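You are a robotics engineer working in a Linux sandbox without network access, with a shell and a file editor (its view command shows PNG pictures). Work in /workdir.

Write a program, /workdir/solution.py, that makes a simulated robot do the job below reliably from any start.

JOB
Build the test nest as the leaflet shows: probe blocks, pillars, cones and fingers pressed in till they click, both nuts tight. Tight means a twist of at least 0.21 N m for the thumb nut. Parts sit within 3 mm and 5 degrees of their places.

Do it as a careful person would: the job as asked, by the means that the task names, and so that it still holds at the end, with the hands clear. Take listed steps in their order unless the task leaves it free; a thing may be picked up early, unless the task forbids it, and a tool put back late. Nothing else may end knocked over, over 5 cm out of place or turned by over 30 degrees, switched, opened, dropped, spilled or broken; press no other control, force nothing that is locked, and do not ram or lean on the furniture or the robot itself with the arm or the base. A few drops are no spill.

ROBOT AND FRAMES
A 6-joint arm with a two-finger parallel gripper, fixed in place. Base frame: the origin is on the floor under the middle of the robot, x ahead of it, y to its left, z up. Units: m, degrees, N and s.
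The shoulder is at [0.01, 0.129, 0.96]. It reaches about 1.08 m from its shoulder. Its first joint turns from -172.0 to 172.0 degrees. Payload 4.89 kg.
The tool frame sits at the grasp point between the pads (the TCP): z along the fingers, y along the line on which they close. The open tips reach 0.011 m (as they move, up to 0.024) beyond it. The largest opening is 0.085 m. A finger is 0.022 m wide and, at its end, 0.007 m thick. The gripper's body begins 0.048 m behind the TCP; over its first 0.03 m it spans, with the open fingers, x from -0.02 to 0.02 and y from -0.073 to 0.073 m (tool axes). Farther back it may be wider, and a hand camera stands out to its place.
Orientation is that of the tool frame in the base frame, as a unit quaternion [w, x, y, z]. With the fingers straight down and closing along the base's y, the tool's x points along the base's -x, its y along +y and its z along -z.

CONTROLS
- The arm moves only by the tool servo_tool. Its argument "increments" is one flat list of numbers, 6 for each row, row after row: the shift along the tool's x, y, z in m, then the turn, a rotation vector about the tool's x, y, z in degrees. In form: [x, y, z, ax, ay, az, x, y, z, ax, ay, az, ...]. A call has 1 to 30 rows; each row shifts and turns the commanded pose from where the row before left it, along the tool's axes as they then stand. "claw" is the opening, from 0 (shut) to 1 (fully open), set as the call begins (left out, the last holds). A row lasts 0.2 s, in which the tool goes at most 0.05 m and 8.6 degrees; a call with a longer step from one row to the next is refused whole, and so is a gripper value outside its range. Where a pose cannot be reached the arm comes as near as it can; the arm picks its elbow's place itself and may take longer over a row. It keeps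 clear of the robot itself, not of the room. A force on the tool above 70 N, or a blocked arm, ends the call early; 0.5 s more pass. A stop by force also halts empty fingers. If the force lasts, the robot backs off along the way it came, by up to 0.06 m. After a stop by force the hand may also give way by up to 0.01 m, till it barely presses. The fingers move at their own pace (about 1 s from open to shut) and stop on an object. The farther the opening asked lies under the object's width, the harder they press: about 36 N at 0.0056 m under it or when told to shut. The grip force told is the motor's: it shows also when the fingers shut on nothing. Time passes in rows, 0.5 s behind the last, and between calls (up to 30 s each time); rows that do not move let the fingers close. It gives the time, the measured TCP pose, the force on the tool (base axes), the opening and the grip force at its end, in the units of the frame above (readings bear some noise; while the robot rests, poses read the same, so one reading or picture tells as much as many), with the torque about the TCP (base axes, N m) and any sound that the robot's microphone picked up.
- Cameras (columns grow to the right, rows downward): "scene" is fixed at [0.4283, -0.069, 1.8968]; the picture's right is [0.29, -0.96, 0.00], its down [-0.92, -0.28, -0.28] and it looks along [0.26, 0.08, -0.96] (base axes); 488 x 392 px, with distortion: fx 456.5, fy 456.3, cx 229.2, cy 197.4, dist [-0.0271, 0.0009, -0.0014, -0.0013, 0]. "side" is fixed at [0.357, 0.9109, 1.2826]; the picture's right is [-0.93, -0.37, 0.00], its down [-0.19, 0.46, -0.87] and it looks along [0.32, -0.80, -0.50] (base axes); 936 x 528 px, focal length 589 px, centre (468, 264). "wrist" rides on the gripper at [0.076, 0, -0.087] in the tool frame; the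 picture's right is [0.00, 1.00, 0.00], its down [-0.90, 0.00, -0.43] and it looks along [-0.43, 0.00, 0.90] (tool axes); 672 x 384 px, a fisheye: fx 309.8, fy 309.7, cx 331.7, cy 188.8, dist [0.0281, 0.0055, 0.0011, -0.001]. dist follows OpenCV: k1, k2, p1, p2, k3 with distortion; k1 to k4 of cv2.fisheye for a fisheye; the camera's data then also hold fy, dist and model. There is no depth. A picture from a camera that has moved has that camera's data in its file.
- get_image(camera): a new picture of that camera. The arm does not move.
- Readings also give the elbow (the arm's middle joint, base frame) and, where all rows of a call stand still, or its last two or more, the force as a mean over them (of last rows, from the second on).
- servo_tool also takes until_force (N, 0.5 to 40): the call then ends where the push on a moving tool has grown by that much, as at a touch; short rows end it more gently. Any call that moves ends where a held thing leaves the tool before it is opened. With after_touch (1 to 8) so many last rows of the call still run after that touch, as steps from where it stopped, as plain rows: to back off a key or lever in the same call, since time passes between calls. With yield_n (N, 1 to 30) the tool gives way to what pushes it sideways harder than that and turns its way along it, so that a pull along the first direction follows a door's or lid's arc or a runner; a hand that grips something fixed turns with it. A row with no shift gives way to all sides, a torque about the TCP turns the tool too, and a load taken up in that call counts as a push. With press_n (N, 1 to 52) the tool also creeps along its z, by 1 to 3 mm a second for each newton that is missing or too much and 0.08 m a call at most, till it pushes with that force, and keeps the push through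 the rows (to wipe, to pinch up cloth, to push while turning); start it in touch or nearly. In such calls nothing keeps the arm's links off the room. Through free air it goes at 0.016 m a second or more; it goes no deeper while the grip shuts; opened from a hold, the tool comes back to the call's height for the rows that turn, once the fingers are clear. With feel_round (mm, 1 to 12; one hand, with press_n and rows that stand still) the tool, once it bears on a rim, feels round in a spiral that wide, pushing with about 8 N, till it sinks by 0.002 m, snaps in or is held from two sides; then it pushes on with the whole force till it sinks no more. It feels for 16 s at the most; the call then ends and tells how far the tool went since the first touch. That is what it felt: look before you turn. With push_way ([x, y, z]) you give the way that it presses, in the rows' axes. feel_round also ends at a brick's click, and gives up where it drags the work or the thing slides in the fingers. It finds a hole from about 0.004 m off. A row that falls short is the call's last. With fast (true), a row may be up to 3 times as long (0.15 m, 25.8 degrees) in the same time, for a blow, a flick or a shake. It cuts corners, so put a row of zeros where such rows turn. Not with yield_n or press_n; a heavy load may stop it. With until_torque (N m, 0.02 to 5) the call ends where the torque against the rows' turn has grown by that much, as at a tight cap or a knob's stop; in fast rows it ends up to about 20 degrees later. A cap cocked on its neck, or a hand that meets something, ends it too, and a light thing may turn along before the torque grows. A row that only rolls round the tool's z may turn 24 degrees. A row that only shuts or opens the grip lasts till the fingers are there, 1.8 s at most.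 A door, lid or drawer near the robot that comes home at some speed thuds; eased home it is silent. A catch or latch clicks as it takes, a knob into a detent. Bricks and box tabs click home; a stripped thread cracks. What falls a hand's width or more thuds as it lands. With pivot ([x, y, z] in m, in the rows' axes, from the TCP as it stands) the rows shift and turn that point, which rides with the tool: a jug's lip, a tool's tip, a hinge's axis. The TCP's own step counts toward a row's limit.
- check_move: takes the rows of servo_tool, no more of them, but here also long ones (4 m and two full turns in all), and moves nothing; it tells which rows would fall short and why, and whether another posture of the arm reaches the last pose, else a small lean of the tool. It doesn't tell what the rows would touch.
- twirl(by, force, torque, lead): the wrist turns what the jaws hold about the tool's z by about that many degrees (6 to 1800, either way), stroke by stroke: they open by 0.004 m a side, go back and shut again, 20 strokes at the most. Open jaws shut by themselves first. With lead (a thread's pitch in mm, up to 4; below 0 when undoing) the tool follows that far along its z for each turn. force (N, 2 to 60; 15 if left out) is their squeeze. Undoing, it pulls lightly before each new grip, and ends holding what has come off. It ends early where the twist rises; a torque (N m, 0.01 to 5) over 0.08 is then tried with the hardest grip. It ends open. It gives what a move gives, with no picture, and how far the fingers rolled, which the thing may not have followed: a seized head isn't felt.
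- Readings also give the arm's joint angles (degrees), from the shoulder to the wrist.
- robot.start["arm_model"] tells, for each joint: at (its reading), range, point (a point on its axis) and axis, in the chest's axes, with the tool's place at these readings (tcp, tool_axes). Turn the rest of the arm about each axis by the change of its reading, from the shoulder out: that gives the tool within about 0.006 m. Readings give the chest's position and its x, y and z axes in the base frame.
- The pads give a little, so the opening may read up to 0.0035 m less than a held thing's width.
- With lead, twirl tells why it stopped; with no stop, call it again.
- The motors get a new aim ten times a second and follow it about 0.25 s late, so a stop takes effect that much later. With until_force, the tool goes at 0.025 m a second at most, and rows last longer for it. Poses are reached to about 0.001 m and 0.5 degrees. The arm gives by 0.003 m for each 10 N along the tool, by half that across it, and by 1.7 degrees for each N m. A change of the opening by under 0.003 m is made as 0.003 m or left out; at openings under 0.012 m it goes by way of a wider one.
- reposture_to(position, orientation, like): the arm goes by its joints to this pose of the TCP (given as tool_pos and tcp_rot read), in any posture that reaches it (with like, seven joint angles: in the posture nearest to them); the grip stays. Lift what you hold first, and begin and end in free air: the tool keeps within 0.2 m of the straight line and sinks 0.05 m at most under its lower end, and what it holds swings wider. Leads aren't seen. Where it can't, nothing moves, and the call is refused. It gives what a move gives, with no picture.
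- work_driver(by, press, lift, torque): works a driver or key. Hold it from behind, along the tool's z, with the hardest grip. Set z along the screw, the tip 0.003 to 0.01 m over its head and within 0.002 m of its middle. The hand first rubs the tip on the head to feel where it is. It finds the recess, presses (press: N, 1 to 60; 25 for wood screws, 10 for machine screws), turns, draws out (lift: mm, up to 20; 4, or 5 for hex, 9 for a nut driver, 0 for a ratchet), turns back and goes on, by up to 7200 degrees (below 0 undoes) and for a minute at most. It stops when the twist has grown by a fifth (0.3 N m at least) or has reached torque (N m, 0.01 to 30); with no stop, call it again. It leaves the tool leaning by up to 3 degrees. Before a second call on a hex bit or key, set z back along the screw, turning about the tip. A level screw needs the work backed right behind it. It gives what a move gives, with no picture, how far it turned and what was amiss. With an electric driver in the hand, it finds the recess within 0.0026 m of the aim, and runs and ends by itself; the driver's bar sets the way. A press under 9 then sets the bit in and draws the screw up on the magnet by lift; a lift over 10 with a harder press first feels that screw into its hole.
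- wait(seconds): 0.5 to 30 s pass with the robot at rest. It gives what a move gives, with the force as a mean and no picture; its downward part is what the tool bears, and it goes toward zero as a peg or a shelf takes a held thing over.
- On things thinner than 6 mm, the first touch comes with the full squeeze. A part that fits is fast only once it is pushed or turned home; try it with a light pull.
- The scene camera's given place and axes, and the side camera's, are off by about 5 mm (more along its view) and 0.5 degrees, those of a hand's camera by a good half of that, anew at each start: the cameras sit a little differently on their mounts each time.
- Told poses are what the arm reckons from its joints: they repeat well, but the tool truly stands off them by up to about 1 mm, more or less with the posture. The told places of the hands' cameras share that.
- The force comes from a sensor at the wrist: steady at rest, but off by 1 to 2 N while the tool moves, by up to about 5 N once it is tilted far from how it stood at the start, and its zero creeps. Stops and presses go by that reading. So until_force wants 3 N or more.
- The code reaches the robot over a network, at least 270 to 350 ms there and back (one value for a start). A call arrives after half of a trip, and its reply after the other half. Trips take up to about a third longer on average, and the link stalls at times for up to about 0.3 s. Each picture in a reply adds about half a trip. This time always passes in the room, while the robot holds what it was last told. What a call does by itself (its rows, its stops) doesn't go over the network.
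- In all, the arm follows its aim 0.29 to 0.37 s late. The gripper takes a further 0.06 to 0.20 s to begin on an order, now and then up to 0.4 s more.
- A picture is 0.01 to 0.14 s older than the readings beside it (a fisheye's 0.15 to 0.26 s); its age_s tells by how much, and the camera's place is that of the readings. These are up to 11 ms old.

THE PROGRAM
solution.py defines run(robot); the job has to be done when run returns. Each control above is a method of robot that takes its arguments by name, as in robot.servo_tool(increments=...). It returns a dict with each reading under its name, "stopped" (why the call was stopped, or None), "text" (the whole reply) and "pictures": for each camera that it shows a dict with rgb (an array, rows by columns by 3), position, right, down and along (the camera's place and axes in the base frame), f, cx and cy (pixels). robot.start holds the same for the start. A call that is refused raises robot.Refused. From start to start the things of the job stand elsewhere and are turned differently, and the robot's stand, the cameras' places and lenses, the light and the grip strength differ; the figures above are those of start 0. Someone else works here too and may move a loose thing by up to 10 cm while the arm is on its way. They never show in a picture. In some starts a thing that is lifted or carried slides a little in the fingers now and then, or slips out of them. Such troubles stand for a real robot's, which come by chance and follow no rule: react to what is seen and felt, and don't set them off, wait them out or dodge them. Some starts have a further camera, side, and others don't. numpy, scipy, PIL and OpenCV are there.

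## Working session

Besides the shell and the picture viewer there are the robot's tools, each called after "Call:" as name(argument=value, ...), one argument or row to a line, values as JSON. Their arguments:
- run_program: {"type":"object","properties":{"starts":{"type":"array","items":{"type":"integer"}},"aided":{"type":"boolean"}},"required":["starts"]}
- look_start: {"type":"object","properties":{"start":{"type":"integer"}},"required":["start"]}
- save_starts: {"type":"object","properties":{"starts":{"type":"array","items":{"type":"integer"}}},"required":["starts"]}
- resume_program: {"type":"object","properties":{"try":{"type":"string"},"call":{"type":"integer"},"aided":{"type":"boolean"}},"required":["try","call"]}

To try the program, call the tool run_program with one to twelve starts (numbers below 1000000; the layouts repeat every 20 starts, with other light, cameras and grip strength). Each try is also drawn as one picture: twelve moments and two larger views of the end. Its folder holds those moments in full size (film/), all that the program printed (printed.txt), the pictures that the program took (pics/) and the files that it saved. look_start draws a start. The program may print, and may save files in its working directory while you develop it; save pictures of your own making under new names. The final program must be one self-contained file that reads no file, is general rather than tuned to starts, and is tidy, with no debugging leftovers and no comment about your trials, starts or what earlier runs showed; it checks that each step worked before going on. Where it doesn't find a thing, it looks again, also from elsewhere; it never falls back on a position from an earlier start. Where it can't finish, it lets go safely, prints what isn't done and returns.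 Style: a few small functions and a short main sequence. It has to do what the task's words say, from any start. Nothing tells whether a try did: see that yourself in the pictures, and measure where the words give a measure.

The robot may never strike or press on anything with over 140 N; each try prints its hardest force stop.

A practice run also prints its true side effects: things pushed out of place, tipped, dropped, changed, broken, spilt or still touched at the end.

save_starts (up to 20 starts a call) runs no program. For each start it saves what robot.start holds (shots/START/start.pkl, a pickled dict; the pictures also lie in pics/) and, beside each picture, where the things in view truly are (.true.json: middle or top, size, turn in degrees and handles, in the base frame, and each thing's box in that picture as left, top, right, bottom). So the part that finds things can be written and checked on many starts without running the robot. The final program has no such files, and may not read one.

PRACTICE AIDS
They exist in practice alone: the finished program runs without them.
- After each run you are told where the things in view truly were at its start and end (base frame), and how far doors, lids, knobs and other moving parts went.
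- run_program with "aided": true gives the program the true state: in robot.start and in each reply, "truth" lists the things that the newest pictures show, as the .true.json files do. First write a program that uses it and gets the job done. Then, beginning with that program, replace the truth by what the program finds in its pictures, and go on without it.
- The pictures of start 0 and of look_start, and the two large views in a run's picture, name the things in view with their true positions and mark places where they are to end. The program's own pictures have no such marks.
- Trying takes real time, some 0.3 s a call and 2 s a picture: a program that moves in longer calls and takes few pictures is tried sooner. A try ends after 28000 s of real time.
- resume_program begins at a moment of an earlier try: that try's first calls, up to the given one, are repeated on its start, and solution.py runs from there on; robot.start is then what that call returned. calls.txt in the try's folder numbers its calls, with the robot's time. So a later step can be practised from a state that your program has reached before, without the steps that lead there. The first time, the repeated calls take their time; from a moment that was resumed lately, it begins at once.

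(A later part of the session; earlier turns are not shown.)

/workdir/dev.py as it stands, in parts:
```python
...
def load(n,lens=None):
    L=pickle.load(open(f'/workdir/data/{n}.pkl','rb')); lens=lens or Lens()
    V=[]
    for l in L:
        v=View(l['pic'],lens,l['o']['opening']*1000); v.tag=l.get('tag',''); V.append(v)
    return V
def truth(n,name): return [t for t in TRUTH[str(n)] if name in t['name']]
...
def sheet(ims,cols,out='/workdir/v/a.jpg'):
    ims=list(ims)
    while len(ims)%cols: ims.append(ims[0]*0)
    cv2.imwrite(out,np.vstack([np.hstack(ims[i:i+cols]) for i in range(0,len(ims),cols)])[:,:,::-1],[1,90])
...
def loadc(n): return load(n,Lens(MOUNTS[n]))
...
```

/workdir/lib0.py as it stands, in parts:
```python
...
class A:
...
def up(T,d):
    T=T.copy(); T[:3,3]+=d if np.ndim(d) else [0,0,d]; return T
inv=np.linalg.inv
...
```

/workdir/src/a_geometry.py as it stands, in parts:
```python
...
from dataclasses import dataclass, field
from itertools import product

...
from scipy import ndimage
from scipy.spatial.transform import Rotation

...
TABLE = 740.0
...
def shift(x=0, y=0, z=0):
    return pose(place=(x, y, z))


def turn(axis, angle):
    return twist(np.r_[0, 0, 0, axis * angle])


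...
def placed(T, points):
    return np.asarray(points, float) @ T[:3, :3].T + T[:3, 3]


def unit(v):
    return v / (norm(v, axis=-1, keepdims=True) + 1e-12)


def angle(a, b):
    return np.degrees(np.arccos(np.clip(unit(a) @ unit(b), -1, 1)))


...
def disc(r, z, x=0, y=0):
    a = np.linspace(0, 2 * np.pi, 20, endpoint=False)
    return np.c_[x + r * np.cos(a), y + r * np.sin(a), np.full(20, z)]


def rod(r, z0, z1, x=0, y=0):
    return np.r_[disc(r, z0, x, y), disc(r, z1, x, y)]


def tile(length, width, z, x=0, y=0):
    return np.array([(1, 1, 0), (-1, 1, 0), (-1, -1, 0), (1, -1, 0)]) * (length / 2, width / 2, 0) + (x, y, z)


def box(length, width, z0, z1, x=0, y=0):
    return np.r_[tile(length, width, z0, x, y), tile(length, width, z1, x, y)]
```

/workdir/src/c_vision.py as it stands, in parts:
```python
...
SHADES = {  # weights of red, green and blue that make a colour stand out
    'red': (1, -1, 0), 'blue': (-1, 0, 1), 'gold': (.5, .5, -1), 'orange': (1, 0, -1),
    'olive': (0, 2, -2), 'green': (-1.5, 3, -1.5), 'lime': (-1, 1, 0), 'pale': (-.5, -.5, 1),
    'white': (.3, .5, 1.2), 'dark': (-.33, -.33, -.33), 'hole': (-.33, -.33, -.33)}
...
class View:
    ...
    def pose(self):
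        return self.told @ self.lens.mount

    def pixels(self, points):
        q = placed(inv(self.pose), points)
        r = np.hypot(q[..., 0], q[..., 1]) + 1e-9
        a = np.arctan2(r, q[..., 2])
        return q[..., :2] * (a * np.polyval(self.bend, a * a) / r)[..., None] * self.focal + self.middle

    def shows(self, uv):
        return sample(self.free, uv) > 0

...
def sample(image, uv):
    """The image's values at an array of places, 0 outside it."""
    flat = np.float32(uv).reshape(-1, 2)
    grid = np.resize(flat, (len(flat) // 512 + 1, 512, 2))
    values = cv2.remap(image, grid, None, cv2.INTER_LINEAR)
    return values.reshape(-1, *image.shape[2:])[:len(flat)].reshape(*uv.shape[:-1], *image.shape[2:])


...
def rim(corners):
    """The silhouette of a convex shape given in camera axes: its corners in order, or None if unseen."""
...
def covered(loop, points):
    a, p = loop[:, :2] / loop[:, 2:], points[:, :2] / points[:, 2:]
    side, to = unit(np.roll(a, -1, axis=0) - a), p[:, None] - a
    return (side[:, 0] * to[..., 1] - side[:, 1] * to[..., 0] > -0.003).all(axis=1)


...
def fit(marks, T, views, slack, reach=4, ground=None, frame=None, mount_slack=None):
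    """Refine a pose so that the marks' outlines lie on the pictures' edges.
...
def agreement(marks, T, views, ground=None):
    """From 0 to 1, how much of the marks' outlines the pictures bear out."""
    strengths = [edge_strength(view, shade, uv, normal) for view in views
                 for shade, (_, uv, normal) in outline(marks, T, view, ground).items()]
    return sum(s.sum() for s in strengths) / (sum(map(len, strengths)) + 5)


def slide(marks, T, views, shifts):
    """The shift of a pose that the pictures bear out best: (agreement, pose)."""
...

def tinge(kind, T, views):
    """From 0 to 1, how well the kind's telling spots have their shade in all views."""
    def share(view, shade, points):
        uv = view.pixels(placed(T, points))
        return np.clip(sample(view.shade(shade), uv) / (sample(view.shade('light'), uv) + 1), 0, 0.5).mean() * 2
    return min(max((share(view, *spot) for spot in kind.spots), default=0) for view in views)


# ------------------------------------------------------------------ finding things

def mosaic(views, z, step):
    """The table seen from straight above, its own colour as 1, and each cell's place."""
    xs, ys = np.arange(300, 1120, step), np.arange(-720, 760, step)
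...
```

View /workdir/v/a.jpg

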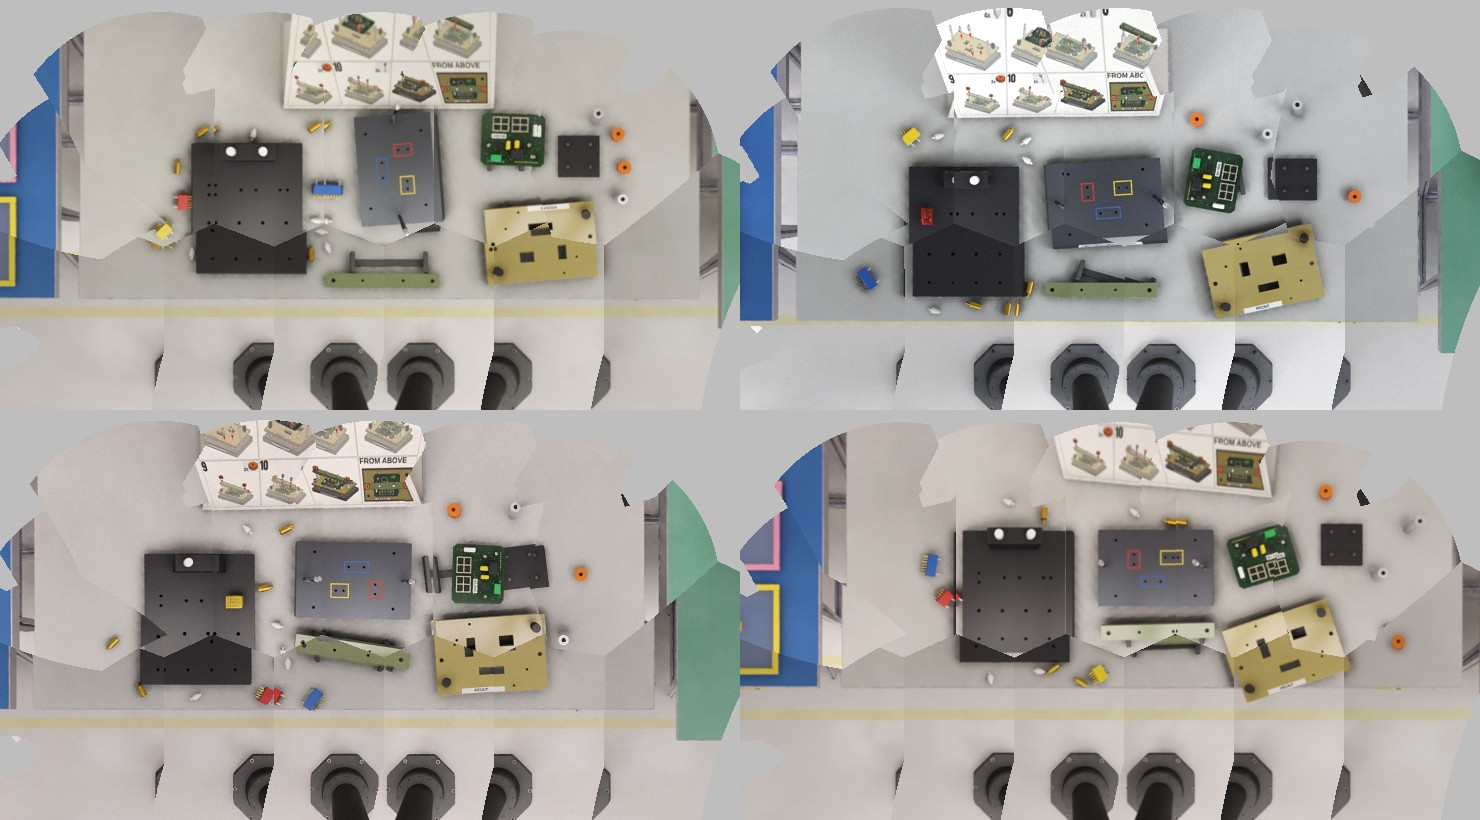

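```bash
cd /workdir && cat > src/b_parts.py <<'EOF'


# ------------------------------------------------------------------ the parts

@dataclass(eq=False)
class Stance:
    """A way to rest on a top at z = 0, and the marks that then show: (shade, convex shape), the plainest first."""
    rest: np.ndarray
    marks: list


@dataclass(eq=False)
class Kind:
    """A kind of thing. Its origin lies on the face that it sits on in the nest, z points up."""
    name: str
    solids: list                               # convex pieces, the body first
    stances: list
    count: int = 1
    large: bool = False
    spots: list = field(default_factory=list)  # (shade, points) that tell which way round it lies

    @property
    def middle(self):
        return (self.solids[0].min(axis=0) + self.solids[0].max(axis=0)) / 2


@dataclass(eq=False)
class Thing:
    kind: Kind
    marks: list
    pose: np.ndarray
    score: float = 1
    seated: bool = False

    @property
    def middle(self):
        return placed(self.pose, self.kind.middle)


def holes(radius, z, places):
    return [('hole', disc(radius, z, x, y)) for x, y in places]


def on_side(radius):
    return shift(z=radius) @ turn(X, 90)


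def large_kind(name, solids, height, marks):
    return Kind(name, solids, [Stance(shift(z=height), marks)], large=True)


def block_kind(name, shade, length, width, pitch):
    body, probes = box(length, width, 0, 21), box(length - 6, width - 6, 21, 31)
    row = np.linspace(5 - length / 2, length / 2 - 5, 12)
    return Kind(name + ' block', [body, probes] + [rod(2.3, -10, 0, x) for x in (-pitch / 2, pitch / 2)],
                [Stance(rest, [(shade, body)]) for rest in (on_side(width / 2), shift())],
                spots=[('olive', [(x, y, 26.5) for x in row]) for y in (4.5 - width / 2, width / 2 - 4.5)])


def pin_kind(name, shade, solids, radius, count):
    marks = [(shade, solid) for solid in solids]
    return Kind(name, solids, [Stance(on_side(radius), marks), Stance(shift(), marks)], count)


RODS = [(-97.6, 0), (97.6, 0)]
PILLAR_HOLES = [(-78, 58), (78, 58), (-78, -58), (78, -58)]
BLOCK_HOLES = [(-40, 28), (-40, 8), (26, 22), (42, 22), (-16, -28), (16, -28)]
CONE_HOLES = [(-40, 61.5), (-69, 30), (40, -61.5), (69, -30)]
FINGER_HOLES = [(-35, 0), (35, 0)]
HOLDER_HOLES = list(product((-75, -25, 25, 75), (-100, -40)))
KNOBS = [rod(9, 8, 30, 92, 50), rod(9, 8, 30, -92, -50)]
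WINDOWS = [tile(43.5, 15, 8, 0, -28), tile(17.5, 29.5, 8, -40, 18), tile(29, 21, 8, 34, 22)]
HOLDER_SHAPE = [box(220, 260, -15, 0), box(100, 30, 0, 42, 0, 107)]
LEAN = turn(X, 60)

BASE = large_kind('base', [box(230, 160, -21, 0)] + [rod(4, 0, 98, *p) for p in RODS], 21,
                  [('dark', box(230, 160, -21, 0))] + holes(2.85, 0, PILLAR_HOLES) + holes(2.35, 0, BLOCK_HOLES))
HOLDER = large_kind('holder', HOLDER_SHAPE, 15, [('dark', s) for s in HOLDER_SHAPE] + holes(3.3, 0, HOLDER_HOLES))
LEAFLET = large_kind('leaflet', [placed(LEAN, box(426, 302, -4, 2, 0, 150)), box(426, 190, 0, 6, 0, 95)], 2,
                     [('dark', placed(LEAN, tile(91, 63, 0, 151.5, 46))),
                      ('white', placed(LEAN, tile(420, 297, 0, 0, 148.5)))])
CARRIER = large_kind('carrier plate', [box(220, 146, 0, 8)] + KNOBS, 16,
                     [('gold', tile(220, 146, 8))] + holes(4.2, 8, RODS) + holes(2.35, 8, CONE_HOLES)
                     + [('hole', knob) for knob in KNOBS] + [('pale', window) for window in WINDOWS])
BOARD = large_kind('board', [box(125, 110, 0, 1.6), box(26, 18, 0, 17, -11.3, 30), box(27, 20, 0, 15, -2.4, 11),
                             box(22, 15, 0, 13, 31, 41), box(112, 98, 0, 9)], 16,
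                   [('green', np.r_[tile(125, 90, 1.6), tile(105, 110, 1.6)]), ('lime', box(22, 15, 2, 11, 31, 41)),
                    ('gold', box(9, 18, 2, 13, -11.3, 10.5)), ('gold', box(9, 18, 2, 13, 6.5, 12)),
                    ('white', box(10, 25, 2, 8, -50.5, -19))])
BAR_TOP = [('olive', tile(226, 30, 12))] + holes(4.2, 12, RODS) + holes(2.9, 12, FINGER_HOLES)
BAR_EDGE = [('olive', box(226, 30, 0, 12))] + BAR_TOP[1:] + [(s, c * (1, -1, 0)) for s, c in BAR_TOP[1:]]
BAR = Kind('press bar', [box(226, 30, 0, 12)],
           [Stance(shift(z=16), BAR_TOP), Stance(shift(), BAR_TOP), Stance(on_side(15), BAR_EDGE)], large=True)
RED = block_kind('red', 'red', 32, 20, 20)
BLUE = block_kind('blue', 'blue', 46, 18, 32)
YELLOW = block_kind('yellow', 'gold', 32, 24, 16)
PILLAR = pin_kind('pillar', 'gold', [rod(7, 0, 25), np.r_[rod(2.75, -7, 0), disc(1.2, -9.4)]], 7, 4)
CONE = pin_kind('cone', 'white', [np.r_[rod(6, 0, 10), disc(2, 20)], np.r_[rod(2.4, -4.5, 0), disc(1, -6.6)]], 6, 4)
SLEEVE = Kind('sleeve', [rod(10, 0, 40)], [Stance(shift(), [('hole', disc(4.3, 40)), ('white', disc(10, 40))]),
                                           Stance(on_side(10), [('white', rod(10, 0, 40))])], 2)
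NUT = Kind('thumb nut', [rod(15, 0, 12)], [Stance(shift(), [('orange', rod(15, 0, 12)), ('hole', disc(4.2, 12))])], 2)
FINGER = Kind('finger', [rod(8, 0, 12), rod(3, -50, 0)], [Stance(shift(), [('white', rod(8, 0, 12))])], 2)
EOF
python - <<'EOF'
s=open('/workdir/src/c_vision.py').read()
s=s[:s.index('# ------------------------------------------------------------------ finding things')].rstrip()+'\n'
open('/workdir/src/c_vision.py','w').write(s)
s=open('/workdir/src/a_geometry.py').read()
s=s.replace("from scipy.spatial.transform","from scipy.spatial import ConvexHull\nfrom scipy.spatial.transform")
open('/workdir/src/a_geometry.py','w').write(s)
EOF
cat > src/d_find.py <<'EOF'


# ------------------------------------------------------------------ what stands on the table

class Ground:
    """The height of the table and of the things on it, on a grid of 1 mm."""
    CORNER, SIZE = np.array([200, -800]), np.array([1050, 1650])

    def __init__(self, things, clutter=()):
        height = np.full(self.SIZE, TABLE, np.float32)
        for x, y in self.cells(np.reshape(clutter, (-1, 3))):
            height[x - 2:x + 3, y - 2:y + 3] = TABLE + 16
        self.heights = {0: height}
        for thing in things:
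            for solid in thing.kind.solids:
                self.add(placed(thing.pose, solid))

    def cells(self, points):
        return np.clip((points[..., :2] - self.CORNER).round().astype(int), 0, self.SIZE - 1)

    def add(self, corners):
        cells = self.cells(corners)
        low, high = cells.min(axis=0), cells.max(axis=0) + 1
        inside = np.zeros(high - low, np.uint8)
        cv2.fillConvexPoly(inside, cv2.convexHull(np.int32(cells - low)[:, ::-1].copy()), 1)
        x, y = np.nonzero(inside) + low[:, None]
        top = np.full(len(x), corners[:, 2].max())
        for a, b, c, d in ConvexHull(corners).equations:
            if c > 0.4:
                top = np.minimum(top, -(a * (x + self.CORNER[0]) + b * (y + self.CORNER[1]) + d) / c)
        self.heights[0][x, y] = np.maximum(self.heights[0][x, y], top)

    def at(self, points, spread=0):
        """The greatest height within spread of each point."""
        if spread not in self.heights:
            kernel = cv2.getStructuringElement(cv2.MORPH_ELLIPSE, (2 * spread + 1,) * 2)
            self.heights[spread] = cv2.dilate(self.heights[0], kernel)
        cells = self.cells(points)
        return self.heights[spread][cells[..., 0], cells[..., 1]]

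    def clearance(self, points, spread):
        return (points[:, 2] - self.at(points, spread)).min()

    def in_sight(self, points, eye):
        rays = points[:, None] + np.arange(6, 100, 4)[:, None] * unit(eye - points)[:, None]
        return (rays[..., 2] > self.at(rays) - 1).all(axis=1)


# ------------------------------------------------------------------ finding things in pictures

def mosaic(views, ground, lift, step):
    """A view from straight above of what lies that high over the ground, the table's colour as 1; and its places."""
    xs, ys = np.arange(300, 1120, step), np.arange(-720, 760, step)
    places = np.stack(np.broadcast_arrays(xs[:, None], ys, 0), axis=-1).astype(np.float32)
    places[..., 2] = ground.at(places) + lift
    image, slant = np.ones(places.shape, np.float32), np.full(places.shape[:2], 1.0)
    for view in views:
        x, y, height = view.pose[:3, 3] - (0, 0, TABLE)
        here = np.hypot(xs[:, None] - x, ys - y) / height
        cells = here < slant
        uv = view.pixels(places[cells])
        cells[cells.copy()] = shown = view.shows(uv)
        white = np.percentile(view.rgb[40:230, 100:570].mean(axis=2), 70) * view.lens.tint
        image[cells], slant[cells] = sample(view.rgb, uv[shown]) / white, here[cells]
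    return image, places


def stand_out(image, shade):
    """How much the cells of a mosaic have a shade, from about 0 to 1."""
    if shade in ('dark', 'hole'):
        return np.clip((0.8 - image.mean(axis=2)) / 0.3, 0, 1)
    if shade == 'white':
        return 2.5 * np.log(image.min(axis=2) + 0.3)
    share = np.maximum(image @ np.float32(SHADES[shade]), 0) / (image.max(axis=2) + 0.1)
    return share / (share + 0.25)


def patches(values, size, step):
    """Where a rectangle of that size stands out from what is around it, the best first: (cell, yaw, how much)."""
    band = np.clip(min(size) / 2, 4, 14)
    reach = int((norm(size) / 2 + band) / step)
    x, y = np.mgrid[-reach:reach + 1, -reach:reach + 1] * step
    best, best_yaw = np.full(values.shape, -9.0), np.zeros(values.shape)
    for yaw in np.arange(0, 180, np.clip(600 / max(size), 3, 30)):
        c, s = np.cos(np.radians(yaw)), np.sin(np.radians(yaw))
        depth = np.maximum(abs(x * c + y * s) - size[0] / 2, abs(y * c - x * s) - size[1] / 2)
        inner, outer = (depth <= 0) & (depth > -band), (depth > 0) & (depth < band)
        response = cv2.filter2D(values, -1, np.float32(inner / inner.sum() - outer / outer.sum()))
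        best_yaw[response > best] = yaw
        best = np.maximum(best, response)
    peaks = np.argwhere((best == ndimage.maximum_filter(best, int(min(max(size) * 0.7, 30) / step))) & (best > 0.08))
    return sorted(((cell, best_yaw[cell], best[cell]) for cell in map(tuple, peaks)), key=lambda peak: -peak[2])


def nearest_views(views, point, number):
    seeing = [view for view in views if view.shows(view.pixels(point + tile(20, 20, 0))).all()]
    return sorted(seeing, key=lambda view: norm(view.pose[:3, 3] - point))[:number]


def guesses(kind, stance, place, yaws=None):
    """Things at rest with their plainest mark over a place on a top, turned in each of these ways."""
    x, y, _ = placed(stance.rest, stance.marks[0][1]).mean(axis=0)
    if yaws is None:
        yaws = [0] if is_round(kind) and stance.rest[2, 2] > 0.9 else range(0, 360, 15)
    return [Thing(kind, stance.marks, shift(*place) @ turn(Z, yaw) @ shift(-x, -y) @ stance.rest) for yaw in yaws]


def is_round(kind):
    return len(kind.solids[0]) > 8


def merit(thing, views):
    return thing.score + 0.3 * tinge(thing.kind, thing.pose, views)


def match(things, views, reach, ground=None):
    """The one of several rough guesses that, once refined, fits the pictures best."""
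    kind = things[0].kind
    steps = np.arange(-reach, reach + 0.1, 2 if kind.large else 1.5)
    shifts = np.array(list(product(steps, steps, (0,) if kind.large else (0, 7, 14))))
    for thing in things:
        thing.score, thing.pose = slide(thing.marks[:1] if kind.large else thing.marks, thing.pose, views, shifts)
    things = sorted(things, key=lambda thing: -merit(thing, views))[:4]
    slack = (10, 10, 0, 0, 0, 5) if kind in (BASE, HOLDER, LEAFLET) else (5, 5, 5, 10, 10, 10)
    for thing in things:
        for marks, span in [(thing.marks[:1], 10)] * kind.large + [(thing.marks, 4)]:
            thing.pose = fit(marks, thing.pose, views, slack, span, ground, pose(place=thing.middle))
        thing.score = agreement(thing.marks, thing.pose, views, ground)
    return max(things, key=lambda thing: merit(thing, views))


def covers(thing, point, margin=0):
    """Whether a point lies over or under the box around a thing."""
    corners = placed(thing.pose, np.concatenate(thing.kind.solids))
    return cv2.pointPolygonTest(cv2.convexHull(np.float32(corners[:, :2])), np.float32(point[:2]).tolist(), True) > -margin


def search(kind, views, known, ground, mosaics):
    """All that looks like a kind in pictures of the whole table and is not a known thing, the likeliest first."""
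    others = [thing for thing in known if kind.large or not thing.kind.large or thing.kind is LEAFLET]
    found = []
    for stance in kind.stances:
        shade, corners = stance.marks[0][0], placed(stance.rest, stance.marks[0][1])
        size = (91, 55) if kind is LEAFLET else np.ptp(corners, axis=0)[:2]
        lift, step = (24, 3) if kind.large else (40 if corners[:, 2].min() > 30 else 10, 1.5)
        if (lift, step) not in mosaics:
            mosaics[lift, step] = mosaic(views, ground, lift, step)
        image, places = mosaics[lift, step]
        peaks = (peak for peak in patches(stand_out(image, shade), size, step)
                 if not any(covers(thing, places[peak[0]]) for thing in others))
        for cell, yaw, strength in islice(peaks, 12 + 3 * kind.count):
            near = nearest_views(views, places[cell], 5 if kind.large else 3)
            if len(near) < 2:
                continue
            yaws = range(-120, -59, 6) if kind is LEAFLET else (yaw, yaw + 180) if kind.large else None
            thing = match(guesses(kind, stance, places[cell] - (0, 0, lift), yaws), near, 12 if kind is LEAFLET else 6)
            thing.score = merit(thing, near) * min(1, strength / 0.25)
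            found.append(thing)
            if kind.count == 1 and thing.score > 0.65:
                break
    found.sort(key=lambda thing: -thing.score)
    return [thing for i, thing in enumerate(found) if not any(covers(better, thing.middle) for better in found[:i])]
EOF
sed -i 's/from itertools import product/from itertools import islice, product/' src/a_geometry.py
cat > t5.py <<'EOF'
exec(open('dev.py').read())
NM={BASE:'base',CARRIER:'carrier',BOARD:'board',BAR:'bar',RED:'red',BLUE:'blue',YELLOW:'yellow',PILLAR:'pillar',CONE:'cone',SLEEVE:'sleeve'}
for n in map(int,sys.argv[1:]):
    V=loadc(n); S=[v for v in V if v.tag=='survey']; t0=time.time()
    t=np.median([np.percentile(v.rgb[40:230,100:570],70,axis=(0,1)) for v in S],0); V[0].lens.tint=t/t.mean()
    mos={}; print(n,end=': '); known=[]; g=Ground([])
    for k in (HOLDER,BASE,CARRIER,BOARD,LEAFLET,BAR,RED,BLUE,YELLOW,NUT,PILLAR,SLEEVE,FINGER,CONE):
        if k is RED: g=Ground([t for t in known if t.kind is not LEAFLET])
        f=search(k,S,known,g,mos); known+=f[:k.count]
        s=''
        for b in f[:k.count]:
            s+=' %.0f'%(100*b.score)
            if k in NM and truth(n,NM[k]):
                t=min(truth(n,NM[k]),key=lambda t:norm(b.middle[:2]-1000*np.array(t['centre'][:2]))); d=norm(b.middle[:2]-1000*np.array(t['centre'][:2]))
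                tl=angle(b.pose[:3,2],Z)-t['tilt']
                if d>6: s+='!'
                elif abs(tl)>8: s+='t%.0f'%tl
        if k.large and f[0].score>.65 and '!' not in s and 't' not in s: continue
        print(k.name[:4]+s+'/%.0f'%(100*max([x.score for x in f[k.count:]],default=0)),end=' | ')
    print('%.0fs'%(time.time()-t0),flush=True)
    pickle.dump([(t.kind.name,[i for i,s in enumerate(t.kind.stances) if s.marks is t.marks][0],t.pose,t.score) for t in known],open(f'data/k{n}.pkl','wb'))
EOF
export OMP_NUM_THREADS=1 OPENBLAS_NUM_THREADS=1; python t5.py 0 1 2 3 4 > o1.txt & python t5.py 10 11 12 13 14 > o2.txt; wait; cat o1.txt o2.txt
```

```text
0: red  91/0 | blue 82/0 | yell 100/64 | thum 88 84/50 | pill 78 76 75 72!/60 | slee 76 57/42 | fing 94 87/45 | cone 77! 67! 61! 57!/40 | 19s
1: red  110/0 | blue 101/0 | yell 103/63 | thum 91 91/41 | pill 79t9 77 76 72/46 | slee 90 77/46 | fing 93 91/38 | cone 73! 61! 53! 45!/40 | 21s
2: carr 64/6 | red  106/0 | blue 77/0 | yell 72!/66 | thum 86 85/49 | pill 77 76t-23 69 66t10/61 | slee 78 65/50 | fing 92 90/48 | cone 78! 65! 63! 62!/37 | 20s
3: red  69t-11/0 | blue 96/0 | yell 105/62 | thum 90 89/48 | pill 81 76 71 65/57 | slee 86 74/45 | fing 95 89/44 | cone 73! 67! 58! 55!/38 | 22s
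4: red  86t-16/0 | blue 94/0 | yell 98/59 | thum 90 89/43 | pill 76 74 73 65/62 | slee 68 68/55 | fing 91 88/45 | cone 71! 60! 53! 53!/53 | 18s
10: red  57!/54 | blue 62t17/23 | yell 102/61 | thum 88 39/38 | pill 78 73 69! 58!/49 | slee 88 73/44 | fing 93 84/42 | cone 74! 58! 55 41!/41 | 29s
11: carr 58/17 | pres 67!/43 | red  94/0 | blue 79t-86/0 | yell 96t-77/62 | thum 83 77/56 | pill 70 69 65 61/61 | slee 59 47!/42 | fing 95 69/40 | cone 67! 33! 31! 30!/29 | 22s
12: red  81/0 | blue 68t-78/33 | yell 73!/0 | thum 85 46/45 | pill 71 69 69t11 66/48 | slee 78 73/42 | fing 91 88/37 | cone 74! 67! 59! 56!/38 | 21s
13: pres 69!/49 | red  89/0 | blue 91/44 | yell 119/62 | thum 85 81/34 | pill 71 70 69 63!/63 | slee 85 68/44 | fing 90 88/35 | cone 74! 63! 56! 41!/32 | 21s
14: pres 85t179/0 | red  87t13/0 | blue 76/0 | yell 89t86/65 | thum 91 89/44 | pill 81! 80! 78 77/48 | slee 89 63/45 | fing 94 91/44 | cone 67! 62! 36! 34!/33 | 18s
```

```bash
cd /workdir && cat >> dev.py <<'EOF'
KINDS={k.name:k for k in (HOLDER,BASE,CARRIER,BOARD,LEAFLET,BAR,RED,BLUE,YELLOW,NUT,PILLAR,SLEEVE,FINGER,CONE)}
def loadk(n): return [Thing(KINDS[a],KINDS[a].stances[i].marks,T,s) for a,i,T,s in pickle.load(open(f'/workdir/data/k{n}.pkl','rb'))]
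def loads(n):
    V=loadc(n); S=[v for v in V if v.tag=='survey']
    t=np.median([np.percentile(v.rgb[40:230,100:570],70,axis=(0,1)) for v in S],0); V[0].lens.tint=t/t.mean()
    return V,S
def topview(S,things,g=None,step=1.1):
    im,P=mosaic(S,g or Ground([t for t in things if t.kind.large and t.kind is not LEAFLET]),8,step); im=np.ascontiguousarray(np.clip(im[::-1,::-1]*190,0,255).astype(np.uint8))
    for t in things:
        for s in t.kind.solids:
            c=placed(t.pose,s); uv=np.c_[P[0,-1,1]-c[:,1],P[-1,0,0]-c[:,0]]/step
            cv2.polylines(im,[cv2.convexHull(np.int32(uv*16))],True,(255,0,255),1,cv2.LINE_AA,4)
        cv2.putText(im,'%s%.0f'%(t.kind.name[:2],t.score*100),tuple(np.int32(uv.max(0))),0,.45,(200,0,0),1,cv2.LINE_AA)
    return im
EOF
cat > t4.py <<'EOF'
exec(open('dev.py').read())
sheet([topview(loads(n)[1],loadk(n)) for n in map(int,sys.argv[1:])],1)
EOF
python t4.py 10 14
```

```text
(no output)
```

View /workdir/v/a.jpg

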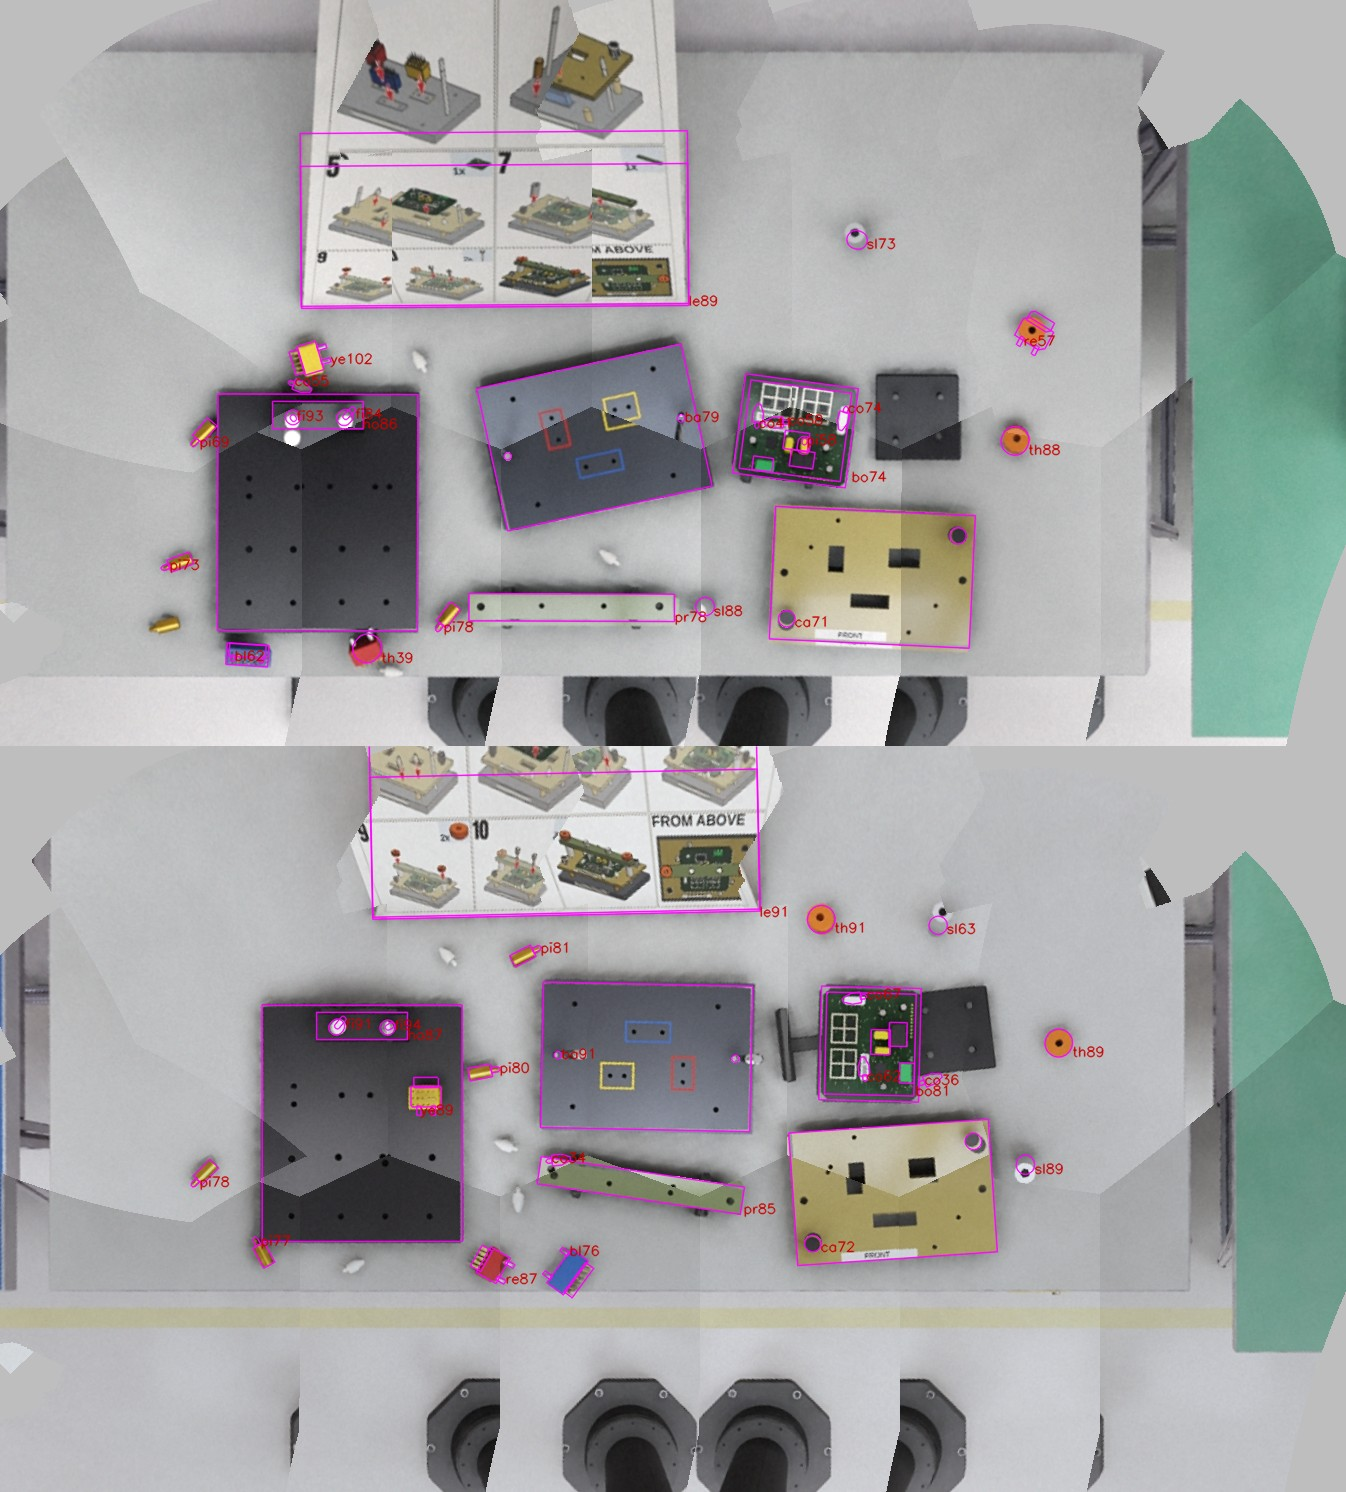

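```bash
cd /workdir && python - <<'EOF'
def sub(f,a,b):
    s=open(f).read(); assert a in s,a; open(f,'w').write(s.replace(a,b))
f='/workdir/src/d_find.py'
sub(f,'''        depth = np.maximum(abs(x * c + y * s) - size[0] / 2, abs(y * c - x * s) - size[1] / 2)
        inner, outer = (depth <= 0) & (depth > -band), (depth > 0) & (depth < band)
        response = cv2.filter2D(values, -1, np.float32(inner / inner.sum() - outer / outer.sum()))
''','''        u, v, sides = x * c + y * s, y * c - x * s, []
        for depth, along in [(k * u - size[0] / 2, abs(v) < size[1] / 2) for k in (1, -1)] + \\
                            [(k * v - size[1] / 2, abs(u) < size[0] / 2) for k in (1, -1)]:
            inner, outer = along & (depth <= 0) & (depth > -2 * band), along & (depth > 0) & (depth < band)
            sides.append(cv2.filter2D(values, -1, np.float32(inner / inner.sum() - outer / outer.sum())))
        response = np.sort(sides, axis=0)[:2].mean(axis=0)
''')
sub(f,"band = np.clip(min(size) / 2, 4, 14)","band = np.clip(min(size) / 2, 4, 10)")
sub(f,"if kind.large or not thing.kind.large or thing.kind is LEAFLET]","if kind.large or thing.kind not in (BASE, HOLDER, CARRIER, BAR)]")
sub(f,'''            if len(near) < 2:
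                continue
''','''            if not near:
                continue
''')
sub(f,'''        for marks, span in [(thing.marks[:1], 10)] * kind.large + [(thing.marks, 4)]:
            thing.pose = fit(marks, thing.pose, views, slack, span, ground, pose(place=thing.middle))
        thing.score = agreement(thing.marks, thing.pose, views, ground)
''','''        up = thing.pose[2, :3]
        for marks, span in [(thing.marks[:1], 10)] * kind.large + [(thing.marks, 4)]:
            thing.pose = fit(marks, thing.pose, views, slack, span, ground, pose(place=thing.middle))
        thing.score = agreement(thing.marks, thing.pose, views, ground) * (angle(up, thing.pose[2, :3]) < 45)
''')
sub(f,"    for thing in things:\n        up =","    if len(views) == 1:\n        slack = (5, 5, 1, 1, 1, 10)\n    for thing in things:\n        up =")
sub(f,"min(1, strength / 0.25)","min(1, strength / 0.15)")
sub(f,"(best > 0.08)","(best > 0.05)")
f='/workdir/src/c_vision.py'
s=open(f).read()
a=s.index('def tinge')
s=s[:a]+'''def tinge(kind, T, views):
    """From 0 to 1, how well a kind's telling spots have their shade, in the worst view that shows them."""
    shares = []
    for view in views if kind.spots else []:
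        to_camera = inv(view.pose) @ T
        body = rim(placed(to_camera, kind.solids[0]))
        shown = [(shade, view.pixels(placed(T, points))) for shade, points in kind.spots
                 if body is not None and covered(body, placed(to_camera, points)).mean() < 0.5]
        shares.append(max((np.clip(sample(view.shade(shade), uv) / (sample(view.shade('light'), uv) + 1), 0, 0.5).mean() * 2
                           for shade, uv in shown), default=np.nan))
    return min((share for share in shares if share >= 0), default=0.3 * bool(kind.spots))
'''
s=s.replace("'red': (1, -1, 0), 'blue': (-1, 0, 1), 'gold': (.5, .5, -1)","'red': (1.2, -2, .8), 'blue': (-1.5, 0, 1.5), 'gold': (.7, .7, -1.4)")
open(f,'w').write(s)
sub('/workdir/src/b_parts.py',"box(426, 190, 0, 6, 0, 95)","box(426, 400, 0, 6, 0, 200)")
sub('/workdir/t5.py',"d=norm(b.middle[:2]-1000*np.array(t['centre'][:2]))\n","A=np.concatenate(k.solids); d=norm(placed(b.pose,(A.min(0)+A.max(0))/2)[:2]-1000*np.array(t['centre'][:2]))\n")
sub('/workdir/t5.py',"RED,BLUE,YELLOW,NUT","RED,BLUE,NUT,YELLOW")
EOF
export OMP_NUM_THREADS=1 OPENBLAS_NUM_THREADS=1; python t5.py 0 1 2 3 4 5 6 7 8 9 > o1.txt & python t5.py 10 11 12 13 14 15 16 17 18 19 > o2.txt; wait; cat o1.txt o2.txt
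```

```text
0: red  87t-86/0 | blue 89t-75/0 | thum 88 84/44 | yell 92/40 | pill 84 81 81 79/45 | slee 76 57/40 | fing 94 87/33 | cone 75t-9 72 62! 57!/46 | 44s
1: red  113/0 | blue 100/0 | thum 91 91/45 | yell 102/44 | pill 83t8 82 80 77t9/46 | slee 90 77/44 | fing 93 91/31 | cone 81 60! 54! 53t-11/48 | 47s
2: red  110/0 | blue 86t-88/0 | thum 86 85/45 | yell 95/58 | pill 85t-10 81t-15 80 72t11/63 | slee 78 65/49 | fing 92 90/32 | cone 72 69! 65! 63!/61 | 45s
3: base 16!/15 | boar 16!/8 | red  76t-8/0 | blue 101/0 | thum 90 89/52 | yell 89/64 | pill 87 82 79 71/63 | slee 86 74/45 | fing 95 89/50 | cone 73! 68! 64! 63!/56 | 52s
4: red  91t-16/0 | blue 99/0 | thum 90 89/46 | yell 90/45 | pill 80 80 78 71/63 | slee 68 68/51 | fing 91 88/44 | cone 68 56! 56! 53!/53 | 43s
5: red  82/0 | blue 95t-89/0 | thum 92 91/46 | yell 102/42 | pill 89 84 84 81/49 | slee 81 66/37 | fing 96 94/42 | cone 85 85 71 68!/64 | 45s
6: base 18!/15 | red  87/0 | blue 110/0 | thum 90 90/47 | yell 98/43 | pill 83 83 81 80/47 | slee 90 80/57 | fing 93 89/39 | cone 79 67 62! 61!/57 | 46s
7: base 20!/14 | carr 6!/4 | boar 12!/6 | red  116/0 | blue 83t-89/0 | thum 89 87/49 | yell 100/55 | pill 86t-9 82 77 75/64 | slee 70 69/53 | fing 91 90/46 | cone 81 79! 77 74!/71 | 53s
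8: red  66t-86/59 | blue 92t-82/0 | thum 83 59/45 | yell 88t-8/36 | pill 85t-13 80 79t-16 65/45 | slee 87 82/53 | fing 90 89/51 | cone 76 72! 69 59/40 | 52s
9: red  96/0 | blue 90t-74/0 | thum 93 89/46 | yell 94/39 | pill 84 83 82 80/65 | slee 72 59/49 | fing 92 85/36 | cone 72! 59t-83 56! 53!/48 | 43s
10: red  64t-11/57 | blue 81t21/0 | thum 90 88/48 | yell 95/48 | pill 85 79 76 69/47 | slee 88 73/51 | fing 93 83/55 | cone 68! 63 55 40!/38 | 50s
11: carr 59/18 | pres 67!/59 | red  102t14/0 | blue 94t-87/0 | thum 83 77/49 | yell 92t-11/52 | pill 77 76 71 70t8/69 | slee 59 42/41 | fing 95 69/39 | cone 73 65 59 55!/47 | 52s
12: red  87/0 | blue 83t-77/0 | thum 91 85/46 | yell 93t-14/35 | pill 78 75t9 75 72/47 | slee 78 73/35 | fing 91 88/41 | cone 73t-11 68 68! 58!/57 | 46s
13: pres 54!/51 | red  91/0 | blue 87/0 | thum 85 81/50 | yell 101/43 | pill 76 76 75 70t13/63 | slee 85 68/45 | fing 90 88/36 | cone 73! 64 59! 57!/54 | 48s
14: red  90t-82/0 | blue 85t-87/0 | thum 91 89/52 | yell 100/35 | pill 86 85 85 83/47 | slee 89 63/48 | fing 94 91/32 | cone 73 64 60! 57!/41 | 46s
15: red  73t-83/0 | blue 93t-85/0 | thum 90 87/46 | yell 99/38 | pill 83 82 80 78/47 | slee 73 71/51 | fing 88 85/40 | cone 69! 64! 63! 57!/50 | 47s
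16: red  95/0 | blue 100/0 | thum 91 89/43 | yell 90/42 | pill 84t12 82 81 78/45 | slee 75 74/47 | fing 91 91/34 | cone 79! 76 72 71/35 | 46s
17: red  96t20/0 | blue 94t-85/0 | thum 85 81/51 | yell 96/41 | pill 80 74 73 48!/48 | slee 92 53/40 | fing 92 89/34 | cone 73! 65! 62 56!/46 | 51s
18: pres 61/37 | red  95/0 | blue 88/48 | thum 91 90/37 | yell 94/36 | pill 84 81 81 80/47 | slee 90 76/64 | fing 93 93/47 | cone 81! 80 75 65/52 | 53s
19: carr 65/12 | red  66/65 | blue 91t-87/0 | thum 87 85/51 | yell 94/39 | pill 82 79 79 74/70 | slee 86 74/47 | fing 90 88/29 | cone 59! 58! 53! 52!/52 | 44s
```

```bash
cd /workdir && python t4.py 3 15
```

```text
(no output)
```

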